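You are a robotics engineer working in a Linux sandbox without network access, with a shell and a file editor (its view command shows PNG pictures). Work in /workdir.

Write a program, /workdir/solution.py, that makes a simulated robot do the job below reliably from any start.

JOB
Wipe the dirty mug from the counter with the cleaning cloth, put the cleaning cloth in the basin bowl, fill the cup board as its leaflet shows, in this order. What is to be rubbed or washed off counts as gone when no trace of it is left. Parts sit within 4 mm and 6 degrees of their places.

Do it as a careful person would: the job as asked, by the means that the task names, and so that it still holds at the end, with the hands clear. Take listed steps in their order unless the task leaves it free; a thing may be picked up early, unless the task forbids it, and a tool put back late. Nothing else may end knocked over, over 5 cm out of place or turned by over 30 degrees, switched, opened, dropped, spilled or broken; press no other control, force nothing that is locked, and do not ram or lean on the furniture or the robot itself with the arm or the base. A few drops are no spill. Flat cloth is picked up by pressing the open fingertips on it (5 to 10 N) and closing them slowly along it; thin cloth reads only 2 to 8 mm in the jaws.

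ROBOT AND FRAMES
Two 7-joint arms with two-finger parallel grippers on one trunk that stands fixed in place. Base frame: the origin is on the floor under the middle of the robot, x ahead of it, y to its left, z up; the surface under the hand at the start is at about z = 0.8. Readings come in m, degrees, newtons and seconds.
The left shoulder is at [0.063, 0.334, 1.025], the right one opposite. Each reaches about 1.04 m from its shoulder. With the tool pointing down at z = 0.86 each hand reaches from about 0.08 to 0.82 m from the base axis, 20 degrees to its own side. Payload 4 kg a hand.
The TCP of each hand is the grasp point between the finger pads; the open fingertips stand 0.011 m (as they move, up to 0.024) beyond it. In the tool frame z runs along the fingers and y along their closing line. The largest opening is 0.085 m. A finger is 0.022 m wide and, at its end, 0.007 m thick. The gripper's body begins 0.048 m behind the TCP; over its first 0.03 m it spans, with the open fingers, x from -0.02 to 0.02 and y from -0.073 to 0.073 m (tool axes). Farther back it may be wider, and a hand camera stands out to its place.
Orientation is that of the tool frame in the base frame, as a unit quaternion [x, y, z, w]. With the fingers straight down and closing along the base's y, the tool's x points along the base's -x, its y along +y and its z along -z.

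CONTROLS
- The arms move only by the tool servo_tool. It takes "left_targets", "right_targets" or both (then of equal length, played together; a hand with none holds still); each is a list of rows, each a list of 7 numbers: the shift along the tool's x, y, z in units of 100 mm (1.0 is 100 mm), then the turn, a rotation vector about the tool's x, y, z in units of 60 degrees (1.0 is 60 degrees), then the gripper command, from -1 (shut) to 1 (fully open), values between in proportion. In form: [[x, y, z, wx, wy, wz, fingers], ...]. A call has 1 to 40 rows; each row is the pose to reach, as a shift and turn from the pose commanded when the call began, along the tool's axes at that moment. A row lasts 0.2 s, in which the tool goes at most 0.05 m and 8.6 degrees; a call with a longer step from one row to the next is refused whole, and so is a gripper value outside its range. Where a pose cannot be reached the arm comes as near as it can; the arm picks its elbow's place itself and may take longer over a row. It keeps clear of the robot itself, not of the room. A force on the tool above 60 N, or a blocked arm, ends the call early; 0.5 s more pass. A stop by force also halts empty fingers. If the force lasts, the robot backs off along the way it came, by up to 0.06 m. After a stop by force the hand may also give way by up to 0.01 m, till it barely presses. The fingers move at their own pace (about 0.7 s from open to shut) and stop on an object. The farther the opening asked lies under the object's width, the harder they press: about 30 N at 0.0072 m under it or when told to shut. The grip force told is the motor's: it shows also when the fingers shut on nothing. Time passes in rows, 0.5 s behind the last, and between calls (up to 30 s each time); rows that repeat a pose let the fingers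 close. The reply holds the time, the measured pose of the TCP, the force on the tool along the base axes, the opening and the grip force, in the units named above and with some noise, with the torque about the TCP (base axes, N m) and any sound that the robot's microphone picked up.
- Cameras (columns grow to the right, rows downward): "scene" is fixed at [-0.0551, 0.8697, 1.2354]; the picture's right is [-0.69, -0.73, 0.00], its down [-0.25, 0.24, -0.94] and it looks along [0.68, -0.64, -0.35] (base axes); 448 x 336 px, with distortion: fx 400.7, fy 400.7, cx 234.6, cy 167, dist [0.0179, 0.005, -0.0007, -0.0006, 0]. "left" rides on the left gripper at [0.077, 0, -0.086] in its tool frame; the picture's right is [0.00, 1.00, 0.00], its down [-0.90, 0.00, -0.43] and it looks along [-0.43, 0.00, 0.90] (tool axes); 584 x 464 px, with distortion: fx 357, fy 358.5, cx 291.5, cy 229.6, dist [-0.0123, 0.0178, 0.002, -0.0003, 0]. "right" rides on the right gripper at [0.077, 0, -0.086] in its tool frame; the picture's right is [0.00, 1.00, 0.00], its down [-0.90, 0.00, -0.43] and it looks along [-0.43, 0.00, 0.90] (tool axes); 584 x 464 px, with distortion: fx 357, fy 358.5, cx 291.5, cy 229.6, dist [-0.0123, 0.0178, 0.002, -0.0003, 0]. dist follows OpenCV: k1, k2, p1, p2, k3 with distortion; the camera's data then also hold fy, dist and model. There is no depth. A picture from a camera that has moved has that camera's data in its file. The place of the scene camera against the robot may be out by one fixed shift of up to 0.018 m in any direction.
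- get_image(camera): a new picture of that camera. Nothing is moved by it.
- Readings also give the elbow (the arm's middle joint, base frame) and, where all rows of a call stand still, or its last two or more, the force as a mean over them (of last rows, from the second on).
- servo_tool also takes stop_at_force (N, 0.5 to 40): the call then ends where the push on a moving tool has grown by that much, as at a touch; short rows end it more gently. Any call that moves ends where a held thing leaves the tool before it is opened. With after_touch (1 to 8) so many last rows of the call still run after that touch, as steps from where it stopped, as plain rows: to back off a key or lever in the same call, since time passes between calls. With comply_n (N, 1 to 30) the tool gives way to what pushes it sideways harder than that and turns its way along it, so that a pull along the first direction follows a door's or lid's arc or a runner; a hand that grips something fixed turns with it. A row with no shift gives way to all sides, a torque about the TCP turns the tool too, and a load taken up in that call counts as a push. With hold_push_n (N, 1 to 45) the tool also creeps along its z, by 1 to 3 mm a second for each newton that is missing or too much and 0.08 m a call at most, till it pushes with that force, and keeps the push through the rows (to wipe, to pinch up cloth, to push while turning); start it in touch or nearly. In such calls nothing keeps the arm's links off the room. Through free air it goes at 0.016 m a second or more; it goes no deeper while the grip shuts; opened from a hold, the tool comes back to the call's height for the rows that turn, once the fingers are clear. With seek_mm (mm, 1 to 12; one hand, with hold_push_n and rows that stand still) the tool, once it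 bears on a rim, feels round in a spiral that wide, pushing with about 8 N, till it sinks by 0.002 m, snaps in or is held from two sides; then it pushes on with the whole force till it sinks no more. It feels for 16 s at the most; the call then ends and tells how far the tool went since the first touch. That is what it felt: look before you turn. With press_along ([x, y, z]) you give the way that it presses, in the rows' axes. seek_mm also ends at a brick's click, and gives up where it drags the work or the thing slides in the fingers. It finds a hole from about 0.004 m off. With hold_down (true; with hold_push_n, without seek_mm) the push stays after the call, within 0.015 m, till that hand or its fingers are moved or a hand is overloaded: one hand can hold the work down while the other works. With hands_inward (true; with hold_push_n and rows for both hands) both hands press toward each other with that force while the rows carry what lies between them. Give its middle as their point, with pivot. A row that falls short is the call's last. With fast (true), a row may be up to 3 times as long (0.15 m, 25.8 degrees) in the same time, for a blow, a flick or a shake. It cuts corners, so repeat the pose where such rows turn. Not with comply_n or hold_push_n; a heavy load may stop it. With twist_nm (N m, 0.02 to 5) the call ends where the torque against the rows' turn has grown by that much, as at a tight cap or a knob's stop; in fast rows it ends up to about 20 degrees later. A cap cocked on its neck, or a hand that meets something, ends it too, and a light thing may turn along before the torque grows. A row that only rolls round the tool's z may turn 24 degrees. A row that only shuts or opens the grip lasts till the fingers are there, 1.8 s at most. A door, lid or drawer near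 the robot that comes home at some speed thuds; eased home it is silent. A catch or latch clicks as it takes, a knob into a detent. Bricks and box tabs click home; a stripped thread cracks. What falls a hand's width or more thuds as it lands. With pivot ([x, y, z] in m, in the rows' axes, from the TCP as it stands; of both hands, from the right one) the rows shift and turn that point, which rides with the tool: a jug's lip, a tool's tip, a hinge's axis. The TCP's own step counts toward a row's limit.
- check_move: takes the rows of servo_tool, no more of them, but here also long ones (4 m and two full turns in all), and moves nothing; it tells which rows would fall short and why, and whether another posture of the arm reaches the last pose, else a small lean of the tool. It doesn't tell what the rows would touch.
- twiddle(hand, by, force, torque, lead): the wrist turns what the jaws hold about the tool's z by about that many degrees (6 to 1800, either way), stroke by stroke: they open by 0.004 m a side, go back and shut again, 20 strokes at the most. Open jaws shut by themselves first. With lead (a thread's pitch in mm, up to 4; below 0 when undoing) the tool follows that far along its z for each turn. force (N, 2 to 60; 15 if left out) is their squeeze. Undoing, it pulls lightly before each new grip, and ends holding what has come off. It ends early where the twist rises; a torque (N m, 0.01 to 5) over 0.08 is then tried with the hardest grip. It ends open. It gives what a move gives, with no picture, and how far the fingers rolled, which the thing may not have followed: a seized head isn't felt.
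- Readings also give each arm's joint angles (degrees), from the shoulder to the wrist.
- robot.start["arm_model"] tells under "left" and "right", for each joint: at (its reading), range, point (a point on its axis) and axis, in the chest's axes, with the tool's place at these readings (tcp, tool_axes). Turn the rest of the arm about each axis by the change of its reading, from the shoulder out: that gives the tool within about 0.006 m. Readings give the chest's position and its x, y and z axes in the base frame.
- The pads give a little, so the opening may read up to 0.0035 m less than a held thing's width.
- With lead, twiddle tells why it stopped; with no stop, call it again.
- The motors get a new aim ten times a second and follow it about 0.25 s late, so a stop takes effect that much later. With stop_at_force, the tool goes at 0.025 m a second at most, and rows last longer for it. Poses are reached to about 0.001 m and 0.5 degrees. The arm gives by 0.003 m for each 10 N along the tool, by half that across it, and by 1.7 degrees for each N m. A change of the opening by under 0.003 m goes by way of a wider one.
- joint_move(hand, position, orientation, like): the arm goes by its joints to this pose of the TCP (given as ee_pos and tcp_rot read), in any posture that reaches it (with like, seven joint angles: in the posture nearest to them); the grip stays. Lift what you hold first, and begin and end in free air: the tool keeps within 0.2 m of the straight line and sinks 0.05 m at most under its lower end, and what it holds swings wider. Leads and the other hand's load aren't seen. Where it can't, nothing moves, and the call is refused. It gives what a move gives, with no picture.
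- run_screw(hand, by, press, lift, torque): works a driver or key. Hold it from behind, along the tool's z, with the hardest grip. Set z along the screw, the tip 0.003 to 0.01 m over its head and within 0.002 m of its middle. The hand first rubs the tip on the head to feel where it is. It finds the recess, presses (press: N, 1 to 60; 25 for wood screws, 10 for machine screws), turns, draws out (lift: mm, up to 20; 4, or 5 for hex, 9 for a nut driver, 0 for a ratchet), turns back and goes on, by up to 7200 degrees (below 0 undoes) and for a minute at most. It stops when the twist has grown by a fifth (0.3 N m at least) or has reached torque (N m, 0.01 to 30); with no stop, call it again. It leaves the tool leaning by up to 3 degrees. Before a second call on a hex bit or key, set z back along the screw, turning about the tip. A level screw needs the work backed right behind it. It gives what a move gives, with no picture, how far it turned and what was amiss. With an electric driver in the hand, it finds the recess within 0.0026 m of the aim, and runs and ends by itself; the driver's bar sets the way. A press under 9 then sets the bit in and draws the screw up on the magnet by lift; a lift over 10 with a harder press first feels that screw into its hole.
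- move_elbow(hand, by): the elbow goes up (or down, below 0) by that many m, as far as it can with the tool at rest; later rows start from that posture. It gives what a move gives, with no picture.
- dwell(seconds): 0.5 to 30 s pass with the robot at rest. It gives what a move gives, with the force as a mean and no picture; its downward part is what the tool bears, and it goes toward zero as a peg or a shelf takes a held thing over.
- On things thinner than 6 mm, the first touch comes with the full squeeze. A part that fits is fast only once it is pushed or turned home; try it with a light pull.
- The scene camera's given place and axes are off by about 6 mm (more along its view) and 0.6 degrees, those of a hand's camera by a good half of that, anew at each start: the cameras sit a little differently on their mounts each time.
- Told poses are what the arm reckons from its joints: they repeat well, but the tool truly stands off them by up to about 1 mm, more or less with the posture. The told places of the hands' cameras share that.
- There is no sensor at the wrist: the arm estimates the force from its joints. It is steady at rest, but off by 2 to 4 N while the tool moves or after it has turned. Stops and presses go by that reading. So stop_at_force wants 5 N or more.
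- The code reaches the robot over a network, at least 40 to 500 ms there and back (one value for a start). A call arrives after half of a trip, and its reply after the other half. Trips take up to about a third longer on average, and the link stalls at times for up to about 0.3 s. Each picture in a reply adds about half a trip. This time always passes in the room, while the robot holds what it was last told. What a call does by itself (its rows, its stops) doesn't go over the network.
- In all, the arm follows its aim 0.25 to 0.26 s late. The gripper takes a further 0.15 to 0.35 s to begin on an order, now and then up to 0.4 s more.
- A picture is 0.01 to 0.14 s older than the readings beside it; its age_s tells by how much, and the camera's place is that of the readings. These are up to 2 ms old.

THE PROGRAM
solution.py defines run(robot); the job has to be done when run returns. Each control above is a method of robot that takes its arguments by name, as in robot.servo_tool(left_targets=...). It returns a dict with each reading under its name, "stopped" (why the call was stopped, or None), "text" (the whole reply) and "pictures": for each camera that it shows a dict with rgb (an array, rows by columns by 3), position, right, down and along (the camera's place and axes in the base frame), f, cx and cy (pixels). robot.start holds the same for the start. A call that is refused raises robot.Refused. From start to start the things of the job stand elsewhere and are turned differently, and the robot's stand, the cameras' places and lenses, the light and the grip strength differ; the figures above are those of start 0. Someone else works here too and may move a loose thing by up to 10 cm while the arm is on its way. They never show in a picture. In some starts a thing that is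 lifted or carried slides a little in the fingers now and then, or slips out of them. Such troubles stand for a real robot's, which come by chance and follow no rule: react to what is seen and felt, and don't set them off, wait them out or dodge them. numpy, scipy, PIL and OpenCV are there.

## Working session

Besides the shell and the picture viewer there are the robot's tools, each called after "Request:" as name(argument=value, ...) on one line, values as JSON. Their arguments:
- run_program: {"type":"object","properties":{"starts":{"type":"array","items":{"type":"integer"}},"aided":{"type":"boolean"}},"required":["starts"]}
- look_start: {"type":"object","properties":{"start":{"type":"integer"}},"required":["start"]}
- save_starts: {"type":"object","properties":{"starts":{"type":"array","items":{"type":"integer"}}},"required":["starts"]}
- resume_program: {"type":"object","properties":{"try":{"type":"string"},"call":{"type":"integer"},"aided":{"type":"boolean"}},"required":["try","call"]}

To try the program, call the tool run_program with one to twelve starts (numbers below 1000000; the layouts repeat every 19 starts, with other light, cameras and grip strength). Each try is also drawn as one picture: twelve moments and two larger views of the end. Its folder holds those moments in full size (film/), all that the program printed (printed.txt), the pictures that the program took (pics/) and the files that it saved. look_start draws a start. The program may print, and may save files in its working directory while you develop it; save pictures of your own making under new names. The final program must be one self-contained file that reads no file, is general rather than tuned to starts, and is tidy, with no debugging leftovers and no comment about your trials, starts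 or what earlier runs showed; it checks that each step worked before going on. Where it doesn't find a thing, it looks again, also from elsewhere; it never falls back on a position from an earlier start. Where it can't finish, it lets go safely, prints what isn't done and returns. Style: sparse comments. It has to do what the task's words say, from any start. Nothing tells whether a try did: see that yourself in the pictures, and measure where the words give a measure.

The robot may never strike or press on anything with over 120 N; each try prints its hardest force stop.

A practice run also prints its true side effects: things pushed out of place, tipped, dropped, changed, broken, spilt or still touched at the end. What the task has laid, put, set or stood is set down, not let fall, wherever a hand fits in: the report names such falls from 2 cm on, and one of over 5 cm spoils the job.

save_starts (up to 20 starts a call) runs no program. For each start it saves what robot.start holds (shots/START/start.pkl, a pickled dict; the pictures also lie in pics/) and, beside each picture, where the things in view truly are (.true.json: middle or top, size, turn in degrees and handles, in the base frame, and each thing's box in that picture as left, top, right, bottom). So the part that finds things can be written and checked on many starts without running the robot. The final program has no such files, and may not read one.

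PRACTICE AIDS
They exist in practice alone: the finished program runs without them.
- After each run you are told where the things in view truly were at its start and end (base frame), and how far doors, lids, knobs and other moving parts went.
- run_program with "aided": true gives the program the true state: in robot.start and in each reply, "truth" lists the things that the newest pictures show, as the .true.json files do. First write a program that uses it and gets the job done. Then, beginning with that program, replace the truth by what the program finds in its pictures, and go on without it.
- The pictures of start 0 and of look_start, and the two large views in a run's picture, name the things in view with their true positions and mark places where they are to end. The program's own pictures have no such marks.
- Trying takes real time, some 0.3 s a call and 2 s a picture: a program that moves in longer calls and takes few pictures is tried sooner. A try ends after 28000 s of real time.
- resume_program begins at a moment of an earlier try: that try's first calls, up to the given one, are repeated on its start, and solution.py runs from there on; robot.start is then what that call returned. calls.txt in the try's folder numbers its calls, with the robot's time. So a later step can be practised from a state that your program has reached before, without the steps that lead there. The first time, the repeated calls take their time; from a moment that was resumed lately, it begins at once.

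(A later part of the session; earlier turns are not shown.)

```bash
cd /workdir && cat dev/p1_motion.py dev/p2_plan.py
```

```text
"""Wipe the dirty mug, lay the cloth in the basin and fill the cup board.

A pose is [x, y, z, yaw, tilt, cant]: the TCP, the bearing of the hand's camera side, the lean of
the fingers toward that side and their lean along the closing line.
"""
from contextlib import suppress
from dataclasses import dataclass
from functools import cached_property
from itertools import cycle

import cv2
import numpy as np
from scipy import ndimage
from scipy.optimize import least_squares
from scipy.spatial.transform import Rotation

COUNTER = 0.8
UP = np.array([0.0, 0.0, 1.0])
OPEN = 0.085
FINGERTIP, PAD_HALF = 0.024, 0.011
WRIST, UPPER_ARM, FOREARM = 0.31, 0.421, 0.314
LENS, LENS_TILT = np.array([0.077, 0.0, -0.086]), 25.5


class Failed(Exception):
    pass


def wrap(angle):
    return (angle + 180.0) % 360.0 - 180.0


def heading(angle):
    angle = np.radians(angle)
    return np.stack([np.cos(angle), np.sin(angle), np.zeros_like(angle)], -1)


def bearing(vector):
    return np.degrees(np.arctan2(vector[..., 1], vector[..., 0]))


def length(vector):
    return np.linalg.norm(vector, axis=-1)


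def apart(a, b):
    return length(np.asarray(a)[..., :2] - np.asarray(b)[..., :2])


def pose_at(point, yaw, tilt=0.0, cant=0.0):
    return np.array([*point, yaw, tilt, cant], float)


def shifted(pose, shift):
    out = np.array(pose, float)
    out[..., :3] += shift
    return out


def at_height(pose, z):
    out = np.array(pose, float)
    out[..., 2] = z
    return out


def axes(pose):
    angles = pose[..., [3, 5, 4]] * [1, 1, -1]
    return Rotation.from_euler("ZXY", angles, degrees=True).as_matrix() * [1, -1, -1]


def lens_at(point, yaw, tilt):
    pose = pose_at(point, yaw, tilt)
    return shifted(pose, -axes(pose) @ LENS)


def between(a, b, step, turn=8.2):
    count = int(np.ceil(max(length((b - a)[:3]) / step, length((b - a)[3:]) / turn, 1)))
    return np.linspace(a, b, count + 1)[1:]


class Hand:
    def __init__(self, robot, name):
        self.robot, self.name, self.reply = robot, name, robot.start
        self.side = 1 if name == "left" else -1
        shoulder = robot.start["arm_model"][name]["point"][1]
        self.shoulder = robot.start["chest position"] + shoulder @ np.array(robot.start["chest axes"])
        self.home = pose_at([0.45, 0.58 * self.side, 1.12], 20 * self.side, 15)
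        self.aim = self.measured()
        self.opening = OPEN
        self.mount = np.zeros(6)
        self.sidesteps = cycle((0.0, 0.03, -0.03))

    def read(self, key):
        return np.array(self.reply[f"{self.name}_{key}"], float)

    @property
    def gap(self):
        return float(self.read("finger_gap"))

    @property
    def holds(self):
        return self.opening == 0 and self.gap > 0.0012 and self.read("grip_force") > 4

    def measured(self):
        turned = Rotation.from_quat(self.read("tcp_rot")).as_matrix() * [1, -1, -1]
        yaw, cant, tilt = Rotation.from_matrix(turned).as_euler("ZXY", degrees=True)
        return self.unwound(pose_at(self.read("ee_pos"), yaw, -tilt, cant))

    def outward(self, point):
        return bearing(np.asarray(point)[..., :2] - self.shoulder[:2])

    def unwound(self, pose):
        """The same pose with its yaw within half a turn of the arm's own bearing."""
        out, ahead = np.array(pose, float), self.outward(pose)
        out[..., 3] = ahead + wrap(out[..., 3] - ahead)
        return out

    def wrist(self, pose):
        return pose[..., :3] - WRIST * axes(pose)[..., 2] - self.shoulder

    def within_reach(self, pose):
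        span = length(self.wrist(pose))[..., None]
        return shifted(pose, self.wrist(pose) * [1, 1, 0] * (np.clip(span, 0.28, 0.71) / span - 1))

    def strain(self, pose):
        """0 for an easy pose, up to a few near the arm's limits, infinite beyond them."""
        fingers, wrist = axes(pose)[..., 2], self.wrist(pose)
        span, ahead = length(wrist), bearing(wrist)
        bend = np.arccos(np.clip((span ** 2 + FOREARM ** 2 - UPPER_ARM ** 2) / (2 * span * FOREARM), -1, 1))
        slope = (np.arcsin(wrist[..., 2] / span) - bend)[..., None]
        forearm = heading(ahead) * np.cos(slope) + UP * np.sin(slope)
        flex = np.degrees(np.arccos(np.clip((forearm * fingers).sum(-1), -1, 1)))
        twist = np.abs(wrap(pose[..., 3] - ahead))
        parts = np.maximum([(span - 0.66) / 0.062, (0.33 - span) / 0.065, (flex - 100) / 14, (twist - 90) / 65], 0)
        return np.where(parts.max(0) > 1, np.inf, (parts ** 2).sum(0))

    def path(self, ways, step=0.045, turn=8.2):
        """Poses with their openings; a way is a pose to go to or, as a number, an opening from there on."""
        pose, opening, path = self.aim, self.opening, []
        for way, following in zip(ways, [*ways[1:], 0.0]):
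            if np.ndim(way):
                path += [(p, opening) for p in between(pose, self.unwound(way), step, turn)]
                pose = path[-1][0]
            else:
                opening = way
                if not np.ndim(following):
                    path.append((pose, opening))
        return path

    def move(self, *ways, step=0.045, turn=8.2, **options):
        """Follows the ways and tells whether the hand got to their end."""
        path = self.path(ways, step, turn)
        while path:
            count = 1
            while count < min(40, len(path)) and length((path[count][0] - self.aim)[3:]) < 170:
                count += 1
            part, path = path[:count], path[count:]
            frame = axes(self.aim)
            rows = [[*(pose - self.aim)[:3] @ frame * 10,
                     *Rotation.from_matrix(frame.T @ axes(pose)).as_rotvec(degrees=True) / 60,
                     2 * opening / OPEN - 1] for pose, opening in part]
            self.reply = self.robot.servo_tool(**{f"{self.name}_targets": np.array(rows).tolist()}, **options)
            goal, self.opening = part[-1]
            if not self.settle(goal, "hold_push_n" in options):
                return False
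        return True

    def go(self, *ways, **options):
        if not self.move(*ways, **options):
            raise Failed(f"the {self.name} hand stopped short ({self.reply['stopped'] or 'out of reach'})")

    def settle(self, goal, crept=False):
        here = self.measured()
        here[3] = goal[3] + wrap(here[3] - goal[3]) if abs(wrap(here[3] - goal[3])) < 30 else here[3]
        there = length((here - goal)[:3]) < 0.012 and length((here - goal)[3:]) < 6
        self.aim = goal if there and not crept and not self.reply["stopped"] else here
        return (there or crept) and not self.reply["stopped"]

    def grip(self, opening):
        self.move(opening)
        return self.gap

    def unfold(self, pose):
        """Goes to a pose in free air with the elbow up and the wrist in the middle of its range."""
        ahead = self.outward(pose)
        posture = [-self.side * ahead, 0, 0, 100, 0, 55, self.side * wrap(ahead - pose[3])]
        try:
            self.reply = self.robot.joint_move(
                hand=self.name, position=pose[:3].tolist(), like=[float(angle) for angle in posture],
                orientation=Rotation.from_matrix(axes(pose)).as_quat().tolist())
            return self.settle(self.unwound(pose))
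        except self.robot.Refused:
            wound = self.outward(self.aim) - self.side * self.read("joint angles")[6]
            self.aim[3] = wound + wrap(self.aim[3] - wound)
            return self.move(pose)


@dataclass(frozen=True)
class Kind:
    name: str
    radius: float
    floor: float
    height: float
    wall: float
    cant: float
    bite: float
    clarity: float
    handle: float = 0.0


COASTER = Kind("coaster", 0.046, 0.043, 0.017, 0.0017, 0.0, 0.0105, 0.36)
CREAM_MUG = Kind("cream mug", 0.0465, 0.0345, 0.088, 0.0035, 6.4, 0.03, 0.28, 0.084)
GREY_MUG = Kind("grey mug", 0.0453, 0.0335, 0.087, 0.0035, 6.0, 0.03, 0.28, 0.083)
CLEAR_GLASS = Kind("clear glass", 0.0373, 0.0285, 0.085, 0.0018, 5.4, 0.03, 0.21)
SMOKED_GLASS = Kind("smoked glass", 0.0394, 0.0315, 0.087, 0.0018, 4.5, 0.03, 0.25)
MUGS, GLASSES = (GREY_MUG, CREAM_MUG), (SMOKED_GLASS, CLEAR_GLASS)  # the darker one first
HANDLE_BAR = np.array([[0.053, 0.07], [0.057, 0.07], [0.061, 0.069], [0.065, 0.067], [0.069, 0.064], [0.073, 0.06]])

BOARD_HALF, BOARD_TOP = np.array([0.13, 0.14]), COUNTER + 0.02
RECESSES = np.array([[-0.0675, 0.079], [0.0675, 0.079], [-0.0675, -0.056], [0.0675, -0.056]])
RECESS_RADIUS, RECESS_DEPTH, CORK = 0.048, 0.006, 0.004
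LABELS = (CREAM_MUG, GREY_MUG, CLEAR_GLASS, SMOKED_GLASS)
BASIN_MIDDLE, BASIN_HALF, BASIN_TOP = np.array([0.035, 0.0]), np.array([0.225, 0.25]), COUNTER + 0.125
BOWL_FLOOR, BOWL_HALF, TAP_TOP = COUNTER + 0.028, np.array([0.07, 0.17]), COUNTER + 0.33
PLUG, PLUG_RADIUS, TOWEL, TRAY = np.array([0.04, 0.0, 0.003]), 0.03, 0.33, 0.003
PINCH_OPENING, CLOSE, WIPE_HEIGHT = 0.03, 0.17, 0.062
CLOTH_MIDDLE, CLOTH_CLEAR = COUNTER + 0.015, COUNTER + 0.32

# Balls in the tool frame, as x, y, z and radius.
HAND_BALLS = np.array(
    [[0, side * y, z, r] for side in (1, -1) for y, z, r in
     ((0.017, 0.012, 0.013), (0.022, -0.008, 0.014), (0.032, -0.03, 0.018), (0.047, -0.06, 0.022))]
    + [[0, 0, -z, 0.047] for z in (0.1, 0.15, 0.2, 0.25, 0.31)]
    + [[0.08, y, -0.1, 0.028] for y in (-0.015, 0.015)])


@dataclass(eq=False)
class Thing:
    kind: Kind
    at: np.ndarray
    yaw: float = 0.0
    sunk: float = None  # the bearing of its low side, if it stands askew
    slid: bool = False

    @property
    def top(self):
        return self.at + UP * self.kind.height

    def discs(self):
        """Its outline from above, as distance along the handle and radius."""
        reach = self.kind.handle
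        return [(0.0, self.kind.radius)] + [(reach - back, 0.008) for back in (0.008, 0.022) if reach]


@dataclass
class Board:
    at: np.ndarray
    yaw: float

    def point(self, spot):
        spot = np.asarray(spot, float)
        return self.at + spot[..., :1] * heading(self.yaw) + spot[..., 1:] * heading(self.yaw + 90)

    def spot(self, point):
        return (point - self.at) @ heading(self.yaw + np.array([0.0, 90.0])).T

    def beyond(self, point):
        return (np.abs(self.spot(point)) - BOARD_HALF).max(-1)

    def seat(self, kind, index):
        return self.point(RECESSES[index]) + UP * (CORK * (kind is not COASTER) - RECESS_DEPTH)


class Room:
    """What stands where, and how far a hand or a carried thing keeps off it."""

    def __init__(self):
        self.things, self.bare = [], None
        self.bowl = self.board = self.cloth = None

    @property
    def cups(self):
        return [thing for thing in self.things if thing.kind is not COASTER]

    @property
    def worktop(self):
        """The middle of the counter in front of the basin."""
        return np.array([self.bowl[0] - 0.39, self.bowl[1], COUNTER])

    def move_board(self, board):
        for thing in self.things:
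            if self.board.beyond(thing.at) < 0:
                thing.at = at_height(board.point(self.board.spot(thing.at)), thing.at[2])
                thing.yaw += board.yaw - self.board.yaw
        self.board = board

    def stand(self, thing, point):
        seat = min((self.board.seat(thing.kind, index) for index in range(4)), key=lambda seat: apart(seat, point))
        ground = BOARD_TOP if self.board.beyond(point) < 0 else COUNTER + TRAY * (thing.kind is COASTER)
        thing.at = at_height(point, seat[2] if apart(seat, point) < 0.012 else ground)

    def neighbour(self, thing, points):
        """How far it is from each point to the nearest other thing."""
        return np.min([apart(points, other.at) + 0.03 * (other.kind is COASTER)
                       for other in self.things if other is not thing], axis=0)

    def free_spots(self, thing):
        return self.bare[(self.neighbour(thing, self.bare) > 0.125) & (self.board.beyond(self.bare) > 0.06)]

    def in_bowl(self, point):
        return (np.abs(point - self.bowl)[..., :2] < BOWL_HALF).all(-1)

    def off_basin(self, points):
        outside = np.abs(points[..., :2] - self.bowl[:2] - BASIN_MIDDLE) - BASIN_HALF + 0.05
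        return length(np.maximum(outside, 0)) - 0.05

    def gap(self, points, across, below, skip):
        def off(aside, top):
            return np.maximum(aside - across, points[..., 2] - below - top)

        if self.bowl is None:
            return points[..., 2] - below - BASIN_TOP
        x, y, z = np.moveaxis(points - at_height(self.bowl, COUNTER), -1, 0)
        basin = off(self.off_basin(points), BASIN_TOP)
        leaflet = off(np.maximum(0.5 * z - 0.03 - x, BASIN_HALF[1] - y), TAP_TOP)
        gaps = [basin, leaflet, off(np.maximum(0.04 - x, y - BASIN_HALF[1]), TAP_TOP)]
        for thing in self.things:
            if thing is not skip:
                gaps += [off(apart(points, thing.at + out * heading(thing.yaw)) - radius, thing.top[2])
                         for out, radius in thing.discs()]
        return np.min(gaps, axis=0)

    def hand_gap(self, poses, skip=None):
        points = poses[..., None, :3] + HAND_BALLS[:, :3] @ np.swapaxes(axes(poses), -1, -2)
        return self.gap(points, HAND_BALLS[:, 3], HAND_BALLS[:, 3], skip).min(-1)

    def thing_gap(self, thing, feet, yaws):
        return np.min([self.gap(feet + out * heading(yaws), radius, 0.0, thing)
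                       for out, radius in thing.discs()], axis=0)


def pinch_pose(kind, foot, yaw, side, tilt):
    """The pose that pinches the rim, with the thing's middle to the left (side 1) or right of the hand."""
    yaw = np.asarray(yaw, float)
    pose = np.zeros(yaw.shape + (6,))
    pose[..., 3], pose[..., 4], pose[..., 5] = yaw, tilt, side * kind.cant
    depth = kind.bite * 2 / 3
    radius = kind.radius - kind.wall / 2 - depth * np.tan(np.radians(kind.cant)) - PAD_HALF ** 2 / (4 * kind.radius)
    corner = PAD_HALF * abs(np.sin(np.radians(tilt)))
    contact = foot + UP * (kind.height - depth + corner) - side * radius * heading(yaw + 90)
    pose[..., :3] = contact - axes(pose)[..., 2] * (FINGERTIP + depth - kind.bite)
    return pose


@dataclass
class Plan:
    cost: float
    hand: Hand
    take: np.ndarray
    put: np.ndarray
    route: np.ndarray = None


def pinch_costs(room, hand, thing, foot, yaws, side, tilt):
    poses = pinch_pose(thing.kind, foot, yaws, side, tilt)
    gap = room.hand_gap(poses, thing)
    cost = hand.strain(poses) + hand.strain(shifted(poses, UP * 0.05))
    return poses, cost + np.where(gap < 0.002, np.inf, 3 * np.maximum(1 - gap / 0.025, 0) ** 2)


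def plan_carry(room, hand, thing, foot, yaw, extra=0.0, start=None):
    """The easiest rim pinch that takes a thing to a place, or None."""
    start, kind, best = start or thing, thing.kind, None
    yaws = start.yaw + np.arange(0.0, 360.0, 7.5)
    for side in (1, -1):
        for tilt in (0, 8, 14, 20, 27):
            takes, take_cost = pinch_costs(room, hand, thing, start.at, yaws, side, tilt)
            puts, put_cost = pinch_costs(room, hand, thing, foot, yaws + yaw - start.yaw, side, tilt)
            takes, puts = hand.unwound(takes), hand.unwound(puts)
            take_cost += np.abs(takes[:, 3] - hand.outward(start.at)) / 400
            if start.sunk is not None:
                take_cost += np.abs(wrap(yaws - side * 90 - start.sunk)) / 10
            cost = take_cost[:, None] + put_cost + np.abs(takes[:, 3:4] - puts[:, 3]) / 300
            cost += extra + tilt / 15 + 2 * (kind is COASTER and tilt > 15)
            if kind is not COASTER:  # a cup that comes loose ahead of the fingers is pushed over by them
                cost += 1.5 * np.maximum(heading((takes[:, 3:4] + puts[:, 3]) / 2 + side * 90) @ (foot - start.at), 0)
            if kind.handle:
                off_handle = np.abs(wrap(yaws - side * 90 - start.yaw)) > 40
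                cost[~np.diag(off_handle)] = np.inf
            i, j = np.unravel_index(cost.argmin(), cost.shape)
            if cost[i, j] < (best.cost if best else np.inf):
                best = Plan(cost[i, j], hand, takes[i], puts[j])
    return best


def carried(thing, take, poses):
    """Where a thing that was pinched at `take` is, and how it is turned, with the hand at these poses."""
    arm, turned = thing.at - take[:3], poses[..., 3] - take[3]
    return poses[..., :3] + UP * arm[2] + length(arm[:2]) * heading(bearing(arm) + turned), wrap(thing.yaw + turned)


def plan_route(room, thing, plan):
    """Poses that carry a thing round the others, as low and as straight as can be, or None."""
    start, end = (np.hstack([carried(thing, plan.take, pose)[0], pose[3:]]) for pose in (plan.take, plan.put))
    detours = np.vstack([np.zeros(3), *(out * heading(np.arange(0.0, 360.0, 22.5)) for out in (0.06, 0.13, 0.21))])

    def stretch(a, b):
        feet = between(a, b, 0.01, 2.7)
        least = np.interp(room.board.beyond(feet[:, :3]), [0.05, 0.11], [BOARD_TOP + 0.042, COUNTER + 0.048])
        feet[:, 2] = np.maximum(least, COUNTER + height)
        return shifted(feet, feet[:, :3] - carried(thing, plan.take, feet)[0])

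    def passes(a, b):
        poses = stretch(a, b)
        feet, yaws = carried(thing, plan.take, poses)
        gap = np.minimum(room.thing_gap(thing, feet, yaws), room.hand_gap(poses, thing))
        away = [apart(feet, tip) + np.abs(poses[:, 3] - tip[3]) / 1000 for tip in (start, end)]
        needed = np.minimum(margin, 0.25 * np.minimum(*away) - 0.002)
        return (gap > needed).all() and np.isfinite(plan.hand.strain(poses)).all()

    for height, margin in ((0.0, 0.015), (0.0, 0.006), (0.11, 0.012), (0.135, 0.005)):
        outs, ins = ([via for via in (shifted(tip, d) for d in detours) if passes(tip, via)] for tip in (start, end))
        pairs = [(a, b) for a in outs for b in ins]
        for a, b in sorted(pairs, key=lambda p: apart(start, p[0]) + 0.9 * apart(*p) + apart(p[1], end))[:600]:
            if passes(a, b):
                legs = zip([start, start, a, b], [start, a, b, end])
                return np.vstack([stretch(*leg)[::-2][::-1] for leg in legs])
    return None


def easiest(room, thing, plans):
    """The easiest of these plans for which there is a route, or None."""
    for plan in sorted(filter(None, plans), key=lambda plan: plan.cost)[:6]:
        plan.route = plan_route(room, thing, plan)
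        if plan.route is not None:
            return plan
    return None


def plan_leg(room, left, right, thing, foot, yaw):
    """The next carry toward a place that the left hand reaches: straight there, or to a better start."""
    direct = easiest(room, thing, [plan_carry(room, left, thing, foot, yaw)])
    if direct and (direct.cost < 3 or room.board.beyond(thing.at) < 0):
        return direct
    plans, spots = [direct], room.free_spots(thing)
    handy = (left.shoulder + right.shoulder) / 2 + [0.4, -0.08, 0.0]
    for spot in spots[np.argsort(apart(spots, handy) - np.minimum(room.neighbour(thing, spots), 0.17))][:9:4]:
        for turned in np.arange(0.0, 360.0, 30.0) if thing.kind.handle else [thing.yaw]:
            onward = plan_carry(room, left, thing, foot, yaw, start=Thing(thing.kind, spot, turned))
            if onward:
                plans += [plan_carry(room, hand, thing, spot, turned, onward.cost + 2) for hand in (left, right)]
    return easiest(room, thing, plans)


def handle_poses(foot, yaw):
    """Over a mug's handle and on it, with the hand and its camera leaning away from the mug."""
    pose = np.zeros(np.shape(foot)[:-1] + (6,))
    pose[..., :3], pose[..., 3:] = foot + 0.075 * heading(yaw) + 0.062 * UP, [yaw, -30, 0]
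    return shifted(pose, -0.06 * axes(pose)[..., 2]), pose


def wiping_cost(room, left, right, mug, feet, yaw):
    """How awkward it is to hold a mug there with the left hand while the right one works in it."""
    over, hold = handle_poses(feet, yaw)
    gap = room.hand_gap(hold, mug)
    inside = np.concatenate([feet + UP * WIPE_HEIGHT, np.zeros_like(feet)], -1)
    cost = left.strain(over) + left.strain(hold) + right.strain(inside) + right.strain(at_height(inside, CLOTH_CLEAR))
    cost += 3 * np.maximum(1 - gap / 0.03, 0) + 40 * np.maximum(0.16 - room.neighbour(mug, feet), 0)
    return cost + np.where((gap < 0.003) | (wrap(yaw) < 35), np.inf, abs(wrap(yaw - 100)) / 45)


def plan_wiping_place(room, left, right, mug):
    """A carry to a place that will do even if the mug comes to stand a little otherwise."""
    spots, yaws = np.vstack([mug.at, room.free_spots(mug)]), np.arange(45.0, 101.0, 5.0)
    errors = [(0.006 * heading(angle), turn) for angle in (0.0, 90.0, 180.0, 270.0) for turn in (-4, 4)]
    costs = np.max([[wiping_cost(room, left, right, mug, spots + shift, yaw + turn) for yaw in yaws]
                    for shift, turn in errors], axis=0) + 4 * apart(spots, mug.at)
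    best = zip(*np.unravel_index(np.argsort(costs, axis=None)[:24:2], costs.shape))
    return easiest(room, mug, [plan_carry(room, hand, mug, spots[j], yaws[i], 2 * costs[i, j])
                               for i, j in best for hand in (left, right) if not hand.holds])


def plan_aside(room, left, right, cup):
    """A carry that takes a cup out of the part of the counter where both hands work."""
    spots = room.free_spots(cup)
    costs = np.abs(apart(spots, left.shoulder) - 0.95) - 5 * np.minimum(room.neighbour(cup, spots), 0.17)
    return easiest(room, cup, [plan_carry(room, right, cup, spots[index], yaw, 10 * costs[index])
                               for index in np.argsort(costs)[:12:3] for yaw in (cup.yaw, -90.0, 0.0)])


def handle_gaps(room, board, turn=0.0):
    """How far the mugs' handles would keep off the basin and the leaflet."""
    bare = Room()
    bare.bowl = room.bowl
    return [bare.thing_gap(Thing(kind, board.at), board.seat(kind, index), board.yaw + turn)
            for index, kind in enumerate(LABELS) if kind.handle]


def yaw_on_board(room, thing):
    """Handles point to the right of whoever reads the labels, or as nearly so as there is room for."""
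    if not thing.kind.handle:
        return thing.yaw
    turns = np.array(sorted(range(-90, 91, 2), key=abs))
    fits = handle_gaps(room, room.board, turns)[LABELS.index(thing.kind)] > 0
    return room.board.yaw + turns[fits.argmax()]


def plan_slide(room, hand, slid):
    """The least shift of the board that makes room for the handles and keeps it near its place."""
    shifts = np.mgrid[-0.02:0.001:0.004, 0:0.046:0.001, 0:1].reshape(3, -1).T
    board = Board(room.board.at + shifts, room.board.yaw)
    farthest = np.max([apart(board.point(recess), hand.shoulder) for recess in RECESSES], axis=0)
    cost = 100 * np.maximum(0.009 - np.min(handle_gaps(room, board), axis=0), 0)
    cost += 3 * np.maximum(farthest - 0.73, 0) + length(shifts) + 1000 * (length(shifts + slid) > 0.045)
    return shifts[cost.argmin()]


def plan_look(room, hand, point, height, turn=0.0, handle=None):
    """A pose with the camera right over a point, or as nearly so as the arm allows."""
    ahead = hand.outward(point)
    options = np.array([(back, swing, tilt) for back in (0.0, -0.04, 0.04, 0.08, 0.14)
                        for swing in range(-75, 76, 25) for tilt in (4, 11, 18, 25, 33, 42)])
    poses = np.array([lens_at(point + UP * height - back * heading(ahead), ahead + turn + swing, tilt)
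                      for back, swing, tilt in options])
    cost = hand.strain(poses) + np.abs(options - [0, 0, 20]) @ [100, 1 / 120, 1 / 25]
    cost += 50 * (room.hand_gap(poses) < 0.025)
    if handle is not None:
        cost += 2 * (np.abs(np.abs(wrap(handle - poses[:, 3])) - 125) < 30)
    return poses[cost.argmin()] if cost.min() < 50 else None


def plan_reach(room, hand, point, tilt):
    """An easy pose at a point, with the fingers closing across the counter."""
    options = np.array([(yaw, lean) for yaw in range(-60, 61, 15) for lean in range(0, 66, 5)])
    poses = np.array([pose_at(point, yaw, lean) for yaw, lean in options])
    cost = hand.strain(poses) + np.abs(options - [0, tilt]) @ [1 / 60, 1 / 40] + 5 * (room.hand_gap(poses) < 0.025)
    return poses[cost.argmin()]
```

```bash
cd /workdir && cat dev/p4_job.py
```

```text
class Job:
    def __init__(self, robot):
        self.robot, self.room = robot, Room()
        self.left, self.right = Hand(robot, "left"), Hand(robot, "right")
        self.slid = np.zeros(3)
        self.cloth_taken = False

    @property
    def has_cloth(self):
        return self.cloth_taken and self.right.holds

    def persist(self, step, *arguments, tries=4):
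        for remaining in reversed(range(tries)):
            try:
                return step(*arguments)
            except (Failed, self.robot.Refused) as trouble:
                print("Trouble:", trouble)
                self.back_off()
                if not remaining:
                    raise

    def back_off(self):
        """Lets go of whatever stands on its own, and takes both hands home."""
        for hand in (self.right, self.left):
            back = shifted(hand.aim, -0.04 * axes(hand.aim)[:, 2])
            if not (hand is self.right and self.has_cloth and hand.move(back, step=0.005, stop_at_force=20)):
                hand.grip(min(max(hand.opening, hand.gap + 0.015), OPEN))
                hand.move(back, step=0.02)
            hand.move(at_height(hand.aim, max(hand.aim[2], CLOTH_CLEAR if hand.holds else COUNTER + 0.2)))
            hand.move(hand.home)
            hand.unfold(hand.home)

    def travel(self, hand, goal, opening=OPEN):
        """Goes over whatever stands in the way, with the other hand at home unless it holds something."""
        other = self.left if hand is self.right else self.right
        if hand.holds:
            raise Failed(f"the {hand.name} hand is not free")
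        if goal is not hand.home:
            if apart(other.aim, other.home) > 0.02 and not other.holds:
                self.travel(other, other.home)
            if abs(hand.read("joint angles")[2]) > 75:
                self.travel(hand, hand.home)
                hand.unfold(hand.home)
        for z in np.arange(COUNTER + 0.1, COUNTER + 0.31, 0.02):
            up, over = (at_height(pose, max(z, pose[2])) for pose in (hand.aim, hand.unwound(goal)))
            across = hand.within_reach(between(up, over, 0.02, 4.0))
            if self.room.hand_gap(across).min() > 0.02:
                break
        hand.go(up, opening, *across[1:-1:2], over, goal, goal)

    def view_from(self, hand, pose):
        self.travel(hand, pose)
        return take_view(hand)

    def look(self, hand, point, height, turn=0.0, handle=None):
        pose = plan_look(self.room, hand, point, height, turn, handle)
        if pose is None:
            raise Failed(f"the {hand.name} hand has no room to look")
        return self.view_from(hand, pose)

    def overviews(self, hand):
        """A row of pictures along the hand's side of the counter, each time from a little elsewhere."""
        middle = self.room.worktop + [next(hand.sidesteps), 0.0, 0.4]
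        places = (0.48, 0.26, 0.04) if hand is self.left else (-0.5, -0.34, -0.18, -0.02)
        return [self.view_from(hand, lens_at(middle + [0.0, y, 0.0], 0, 18)) for y in places]

    def survey(self):
        room = self.room
        for hand in (self.right, self.left):
            hand.unfold(hand.home)
        for x, y in ((0.72, -0.2), (0.72, 0.0), (0.6, -0.1), (0.72, -0.4)):
            view = self.view_from(self.right, lens_at([x, y, COUNTER + 0.46], 0, 33))
            room.bowl, clarity = find_bowl(view, np.array([x + 0.12, y + 0.1, BOWL_FLOOR]), (0.2, 0.25))
            print("DBG bowl", room.bowl, clarity)
            if clarity > 0.36:
                break
        else:
            raise Failed("the basin is not to be seen")
        beside_basin = self.view_from(self.right, lens_at(room.worktop + [0.2, -0.42, 0.4], 0, 28))
        right_views = self.overviews(self.right)
        self.calibrate()
        left_views = self.overviews(self.left)
        view = self.view_from(self.left, lens_at(room.bowl + [-0.15, 0.17, 0.34], -20, 38))
        bowl, clarity = find_bowl(view, room.bowl, 0.02)
        print("DBG bowl", bowl, clarity)
        room.bowl = bowl if clarity > 0.3 else room.bowl
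        coasters = find_things(room, left_views, [(COASTER,)] * len(RECESSES), [])
        room.things = coasters + find_things(room, right_views, [MUGS, GLASSES] * 2, coasters)
        tell_apart(right_views, room.cups)
        room.bare = bare_counter(room, left_views + right_views)
        sightings = [find_cloth(room, view.hide_things(room.things), at_height(view.lens, CLOTH_MIDDLE), 0.28)
                     for view in [beside_basin, *right_views]]
        room.cloth = max(sightings, key=lambda sighting: sighting[1])[0]
        print("DBG things", [(t.kind.name, t.at.round(3)) for t in room.things], room.cloth)

    def calibrate(self):
        """Finds the board, and from it how the left hand's camera sits."""
        room, hand = self.room, self.left
        for shift in ([0.17, 0.36, 0.42], [0.1, 0.5, 0.42], [0.05, 0.25, 0.42]):
            view = self.view_from(hand, lens_at(room.worktop + shift, 0, 25))
            board, evidence = find_board(view, at_height(view.lens, BOARD_TOP), 0.18, np.arange(0.0, 360.0, 1.5))
            print("DBG board", board, evidence)
            if evidence > 20:
                views = [self.look(hand, board.at + [x, y, 0], height, turn) for x, y, height, turn in
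                         ((-0.02, -0.07, 0.3, -65), (0.02, 0.0, 0.22, 0), (-0.02, 0.07, 0.3, 65))]
                room.board, hand.mount = calibrate_on_board(views, board)
                print("DBG cal", room.board, hand.mount, [track_board(View(v.picture, hand.mount, v.fingers), room.board) for v in views])
                if all(track_board(View(v.picture, hand.mount, v.fingers), room.board)[1] > 10 for v in views):
                    return
                hand.mount = np.zeros(6)
        raise Failed("the cup board is not to be seen")

    def see_board(self, view=None):
        """Follows the board, from a picture at hand if that is enough. Tells whether it has stayed put."""
        room = self.room
        board, evidence = track_board(view.hide_things(room.things), room.board) if view else (None, 0)
        for turn in (0, 50, -50):
            if evidence < 3:
                view = self.look(self.left, room.board.at, 0.33, turn)
                board = find_board(view, room.board.at, 0.12, room.board.yaw + np.arange(-45.0, 45.0, 1.5))[0]
                known = room.board
                room.move_board(board)
                board, evidence = track_board(view.hide_things(room.things), board)
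                room.move_board(known)
        print("DBG see board", board, evidence)
        if evidence < 3:
            raise Failed("the cup board is not to be seen")
        stayed = apart(board.at, room.board.at) < 0.003
        if not stayed:
            room.move_board(board)
        room.board = board
        return stayed

    def locate(self, hand, thing):
        """Measures a thing from close above, and goes after it if it isn't where it was."""
        room, kind, height, turn = self.room, thing.kind, CLOSE, 0.0
        for attempt in range(6):
            view = self.look(hand, thing.top, height, turn, thing.yaw if kind.handle else None)
            place, clarity = find_vessel(room, view, thing, 0.7 * height)
            if clarity < kind.clarity:
                print("DBG locate", kind.name, place, clarity, height)
                height, turn = 0.3, (0.0, 50.0, -50.0)[attempt % 3]
                continue
            settled = height == CLOSE and apart(place, thing.at) < 0.02
            room.stand(thing, place)
            thing.at = centre_vessel(view, thing)
            if kind.handle:
                thing.yaw = find_handle(room, view, thing)
            print("DBG locate", kind.name, thing.at, clarity, height, thing.yaw, kind is COASTER and shade(view, thing))
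            if settled:
                thing.sunk = None if kind is COASTER else find_low_side(view, thing)
                self.check_neighbours(view, thing)
                return view
            height = CLOSE
        views = self.overviews(self.left if thing.at[1] > room.bowl[1] else self.right)
        thing.at = find_things(room, views, [(kind,)], [other for other in room.things if other is not thing])[0].at
        raise Failed(f"the {kind.name} is not where it was")

    def check_neighbours(self, view, thing):
        room = self.room
        for other in room.cups:
            if other is not thing and apart(other.at, thing.at) < 0.25 and room.board.beyond(other.at) > 0:
                place, clarity = find_vessel(room, view, other, 0.11)
                print("DBG   neighbour", other.kind.name, apart(place, other.at), clarity)
                if clarity > other.kind.clarity + 0.06 and apart(place, other.at) > 0.015:
                    room.stand(other, place)

    @staticmethod
    def check_unmoved(hand, thing):
        clarity = vessel_scores([take_view(hand)], thing.kind, grid(thing.at, 0.01, 0.001)).max()
        print("DBG   prepinch", clarity)
        if clarity < 0.65 * thing.kind.clarity - 0.04:
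            raise Failed(f"the {thing.kind.name} has been moved")

    def nearer_hand(self, thing):
        within_reach = apart(thing.at, self.left.shoulder) < 0.74 or thing.at[1] > 0
        return self.left if within_reach or self.has_cloth else self.right

    def carry(self, thing, plan):
        if plan is None:
            raise Failed(f"there is no way to carry the {thing.kind.name}")
        room, hand, kind = self.room, plan.hand, thing.kind
        print("DBG carry", kind.name, hand.name, plan.cost, plan.take, plan.put, plan.route[0, 2] - plan.take[2])
        self.travel(hand, shifted(plan.take, UP * (kind.bite + 0.015)), PINCH_OPENING)
        self.check_unmoved(hand, thing)
        hand.move(plan.take, step=0.005, stop_at_force=8)
        if hand.aim[2] > plan.take[2] + 0.006:
            raise Failed(f"the fingers don't get onto the rim of the {kind.name}")
        origin, put = Thing(kind, thing.at, thing.yaw), shifted(plan.put, UP * (hand.aim - plan.take)[2])
        hand.grip(0.0)
        if not hand.holds:
            raise Failed(f"the fingers missed the {kind.name}")
        trouble = self.convey(thing, origin, plan)
        if trouble and hand.holds:
            reached = length((plan.route - hand.aim)[:, :4] * [1, 1, 1, 0.001]).argmin()
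            hand.move(*plan.route[reached::-1])
        self.set_down(hand, plan.take if trouble else put)
        place, thing.yaw = carried(origin, plan.take, hand.aim)
        room.stand(thing, place)
        if trouble:
            self.see_board()
            raise Failed(trouble)

    def convey(self, thing, origin, plan):
        """Lifts a pinched thing and takes it along its route. Tells what went wrong, if anything did."""
        room, hand, name = self.room, plan.hand, thing.kind.name
        for lifting in (True, False):
            arrived = hand.move(plan.route[0], step=0.01) if lifting else hand.move(*plan.route)
            thing.at, thing.yaw = carried(origin, plan.take, hand.aim)
            if not hand.holds:
                return f"the {name} slipped from the fingers"
            if not arrived:
                return f"the {hand.name} hand stopped short with the {name}"
            if lifting and thing.kind is not COASTER:
                thing.slid = not thing.slid and has_slid(take_view(hand), thing)
                if thing.slid:
                    return f"the {name} slid in the fingers"
        if room.board.beyond(thing.at) < 0:
            if dbg(track_board(take_view(hand).hide_things(room.things), room.board)[1], "  held board") < -2:
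                return "the cup board has been moved"
        return None

    @staticmethod
    def set_down(hand, pose):
        if hand.holds and hand.move(shifted(pose, UP * 0.008), step=0.005, stop_at_force=10) and hand.holds:
            hand.move(pose, step=0.0015, stop_at_force=8)
        hand.grip(0.024 if hand.holds else 0.05)
        hand.go(shifted(hand.aim, UP * 0.045), step=0.02)

    def wipe_mug(self):
        mug = self.persist(self.find_dirty_mug)
        stains = [1.0]
        for _ in range(8):
            stains.append(self.persist(self.wipe_once, mug))
            print("DBG stains", stains)
            unchanged = sum(earlier - stains[-1] < 0.06 for earlier in stains[:-1])
            if unchanged and stains[-1] < min(0.2 * unchanged, 0.42):
                return
        raise Failed("the mug doesn't come clean")

    def find_dirty_mug(self):
        mugs = sorted((cup for cup in self.room.cups if cup.kind.handle), key=lambda mug: -mug.at[1])
        return max(mugs, key=lambda mug: dbg(stain(self.locate(self.nearer_hand(mug), mug), mug)))

    def wipe_once(self, mug):
        """Rubs the inside of the mug for a while, and tells how stained it is then."""
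        room, left, right = self.room, self.left, self.right
        self.hold_handle(mug)
        ahead = right.outward(mug.at)
        ends = ahead - 160, min(mug.yaw - 70, ahead + 40)
        inside = pose_at(mug.at + UP * WIPE_HEIGHT, np.mean(ends))
        over = at_height(inside, CLOTH_CLEAR)
        if not self.has_cloth and apart(room.cloth, mug.at) < mug.kind.radius:
            self.travel(right, shifted(inside, UP * 0.08), 0.045)
            self.pinch_cloth(inside)
        elif not self.has_cloth:
            self.fetch_cloth()
        self.carry_cloth(over, over, over, over)
        self.carry_cloth(shifted(inside, UP * 0.06), step=0.03)
        self.carry_cloth(inside, step=0.005, stop_at_force=25)
        strokes = [pose_at(inside[:3], yaw) for yaw in ends] * round(800 / np.ptp(ends))
        self.carry_cloth(*strokes, inside, turn=23)
        self.carry_cloth(over, step=0.03)
        self.carry_cloth(pose_at(room.worktop + [0.04, -0.57, 0.32], *right.home[3:]))
        left.grip(0.04)
        left.go(handle_poses(mug.at, mug.yaw)[0], step=0.02)
        return stain(self.locate(left, mug), mug)

    def hold_handle(self, mug):
        """Takes the mug by its handle, where the other hand has room to work in it."""
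        room, left, right = self.room, self.left, self.right
        for limit in (12.0 if self.cloth_taken else 1.5, 12.0, 12.0, 12.0):
            self.locate(self.nearer_hand(mug), mug)
            print("DBG wiping cost", wiping_cost(room, left, right, mug, mug.at, mug.yaw))
            if wiping_cost(room, left, right, mug, mug.at, mug.yaw) < limit:
                break
            plan = plan_wiping_place(room, left, right, mug)
            if plan or right.holds:
                self.carry(mug, plan)
            else:
                cup = min((cup for cup in room.cups if cup is not mug), key=lambda cup: apart(cup.at, left.shoulder))
                self.locate(right, cup)
                self.carry(cup, plan_aside(room, left, right, cup))
        else:
            raise Failed("there is no room to wipe the mug")
        over, hold = handle_poses(mug.at, mug.yaw)
        self.travel(left, over, 0.04)
        left.go(hold, step=0.005, stop_at_force=8)
        if not 0.008 < left.grip(0.0) < 0.022:
            raise Failed("the fingers missed the mug's handle")

    def see_cloth(self):
        room = self.room
        for height, turn in ((0.3, 0), (0.3, 0), (0.36, 45), (0.36, -45)):
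            view = self.look(self.right, room.cloth, height, turn).hide_things(room.things)
            place, creases = find_cloth(room, view, room.cloth, 0.22)
            print("DBG cloth", place, creases)
            if creases > 0.36:
                moved, room.cloth = apart(place, room.cloth), place
                if moved < 0.06:
                    return
        raise Failed("the cleaning cloth is not to be seen")

    def fetch_cloth(self):
        room, hand = self.room, self.right
        self.see_cloth()
        pinch = plan_reach(room, hand, room.cloth + UP * 0.017, 20)
        self.travel(hand, shifted(pinch, UP * 0.07))
        place, creases = find_cloth(room, take_view(hand), room.cloth, 0.15)
        print("DBG cloth close", place, creases)
        if apart(place, room.cloth) > 0.03:
            raise Failed("the cleaning cloth has been moved")
        self.pinch_cloth(pinch, **{"hold_push_n": 7} if self.cloth_taken else {})
        self.carry_cloth(plan_reach(room, hand, at_height(room.cloth, CLOTH_CLEAR), 20))

    def pinch_cloth(self, pose, **press):
        hand = self.right
        hand.move(pose, step=0.005, stop_at_force=12)
        hand.go(*[hand.opening] * 8 * bool(press), *np.linspace(hand.opening, 0.0, 7), **press)
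        hand.grip(0.0)
        self.cloth_taken = True

    def carry_cloth(self, *ways, **options):
        arrived = self.right.move(*ways, **options)
        self.room.cloth = at_height(self.right.aim[:3], CLOTH_MIDDLE)
        if not self.has_cloth:
            raise Failed("the cleaning cloth is not in the fingers")
        if not arrived:
            raise Failed("the right hand stopped short with the cleaning cloth")

    def stow_cloth(self):
        room, hand = self.room, self.right
        if not self.has_cloth:
            self.see_cloth()
            if room.in_bowl(room.cloth):
                return
            self.fetch_cloth()
        self.travel(self.left, self.left.home)
        low = plan_reach(room, hand, room.bowl + [-0.01, -0.085, 0.05], 20)
        high = plan_reach(room, hand, at_height(low[:3], hand.home[2]), low[4])
        self.carry_cloth(at_height(hand.aim, high[2]), high, high, high)
        self.carry_cloth(low, step=0.02)
        hand.grip(0.06)
        hand.go(shifted(low, -0.08 * axes(low)[:, 2]), high, step=0.03)
        room.cloth[2] += BOWL_FLOOR - COUNTER
        self.see_cloth()
        if not room.in_bowl(room.cloth):
            raise Failed("the cleaning cloth doesn't lie in the bowl")
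        self.cloth_taken = False
        self.travel(hand, hand.home)

    def make_room_for_handles(self):
        room, hand = self.room, self.left
        for _ in range(3):
            self.see_board()
            shift = plan_slide(room, hand, self.slid)
            print("DBG slide", shift, handle_gaps(room, room.board))
            if length(shift) < 0.004:
                return
            before = room.board.at
            ridge = min((RECESSES[:2].mean(0), RECESSES[2:].mean(0)), key=lambda spot: room.board.point(spot)[0])
            grip = pose_at(room.board.point(ridge) + UP * 0.0135, room.board.yaw % 180 - 90)
            self.travel(hand, shifted(grip, UP * 0.06), 0.056)
            if not self.see_board(take_view(hand)):
                continue
            self.travel(hand, shifted(grip, UP * 0.03), 0.056)
            hand.go(grip, step=0.004, stop_at_force=10)
            if hand.grip(0.03) > 0.034:
                hand.move(shifted(grip, shift * (1 + 0.002 / length(shift))), step=0.004, stop_at_force=30)
            hand.grip(0.056)
            hand.go(shifted(hand.aim, UP * 0.04))
            room.move_board(Board(before + shift, room.board.yaw))
            self.slid += shift

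    def place_on_board(self, thing, index, share):
        """Carries and corrects a thing till it is seen to sit within this share of the tolerance."""
        room, allowance, nudged = self.room, np.zeros(3), False
        if all(room.board.beyond(other.at) > 0 for other in room.things):
            self.make_room_for_handles()
        for attempt in range(8):
            on_board = room.board.beyond(thing.at) < 0
            plan = None if on_board else self.next_leg(thing, index, allowance)
            hand = plan.hand if plan else self.nearer_hand(thing)
            view = self.locate(hand, thing)
            if room.board.beyond(thing.at) < 0:
                if not self.see_board(view):
                    continue
                miss = (thing.at - room.board.seat(thing.kind, index)) * [1, 1, 0]
                turned = abs(wrap(thing.yaw - yaw_on_board(room, thing)))
                print("DBG RESULT", thing.kind.name, 1000 * (thing.at - room.board.seat(thing.kind, index)), wrap(thing.yaw - room.board.yaw), thing.sunk)
                if thing.sunk is None and max(length(miss) / 0.004, turned / 6) < (share if attempt < 4 else 0.8):
                    return
                if nudged and thing.sunk is None and length(miss) < 0.006:
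                    allowance -= 0.7 * miss
                nudged = True
            plan = self.next_leg(thing, index, allowance)
            if plan is None or plan.hand is hand:
                self.carry(thing, plan)
        raise Failed(f"the {thing.kind.name} doesn't come to sit in its place")

    def next_leg(self, thing, index, allowance):
        foot = self.room.board.seat(thing.kind, index) + allowance
        return plan_leg(self.room, self.left, self.right, thing, foot, yaw_on_board(self.room, thing))

    def fill_board(self):
        """As on the leaflet: the coasters, then the mugs with their handles to the right, then the glasses."""
        room = self.room
        things = sorted(room.things, key=lambda thing: (thing.kind is not COASTER, not thing.kind.handle, -thing.at[1]))
        recesses = sorted(range(4), key=lambda index: -room.board.point(RECESSES[index])[0])
        recesses += [LABELS.index(cup.kind) for cup in things[4:]]
        for thing, index in zip(things, recesses):
            self.persist(self.place_on_board, thing, index, 0.55)
        for cup in things[4:-1]:
            self.persist(self.place_on_board, cup, LABELS.index(cup.kind), 0.75)
        if any(cup.kind.handle and abs(wrap(cup.yaw - room.board.yaw)) > 6 for cup in room.cups):
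            raise Failed("a mug's handle has no room to point as on the leaflet")


def run(robot):
    job = Job(robot)
    steps = {"look over the counter": lambda: job.persist(job.survey, tries=3),
             "wipe the dirty mug": job.wipe_mug,
             "put the cleaning cloth in the basin bowl": lambda: job.persist(job.stow_cloth),
             "fill the cup board": job.fill_board,
             "take the hands clear": lambda: job.persist(job.travel, job.left, job.left.home)}
    for done, step in enumerate(steps.values()):
        try:
            step()
        except (Failed, robot.Refused) as trouble:
            print(f"Giving up, as {trouble}. Not done: {'; '.join(list(steps)[done:])}.")
            if job.has_cloth:
                with suppress(Failed, robot.Refused):
                    job.persist(job.stow_cloth)
            return
    print("Done.")
```

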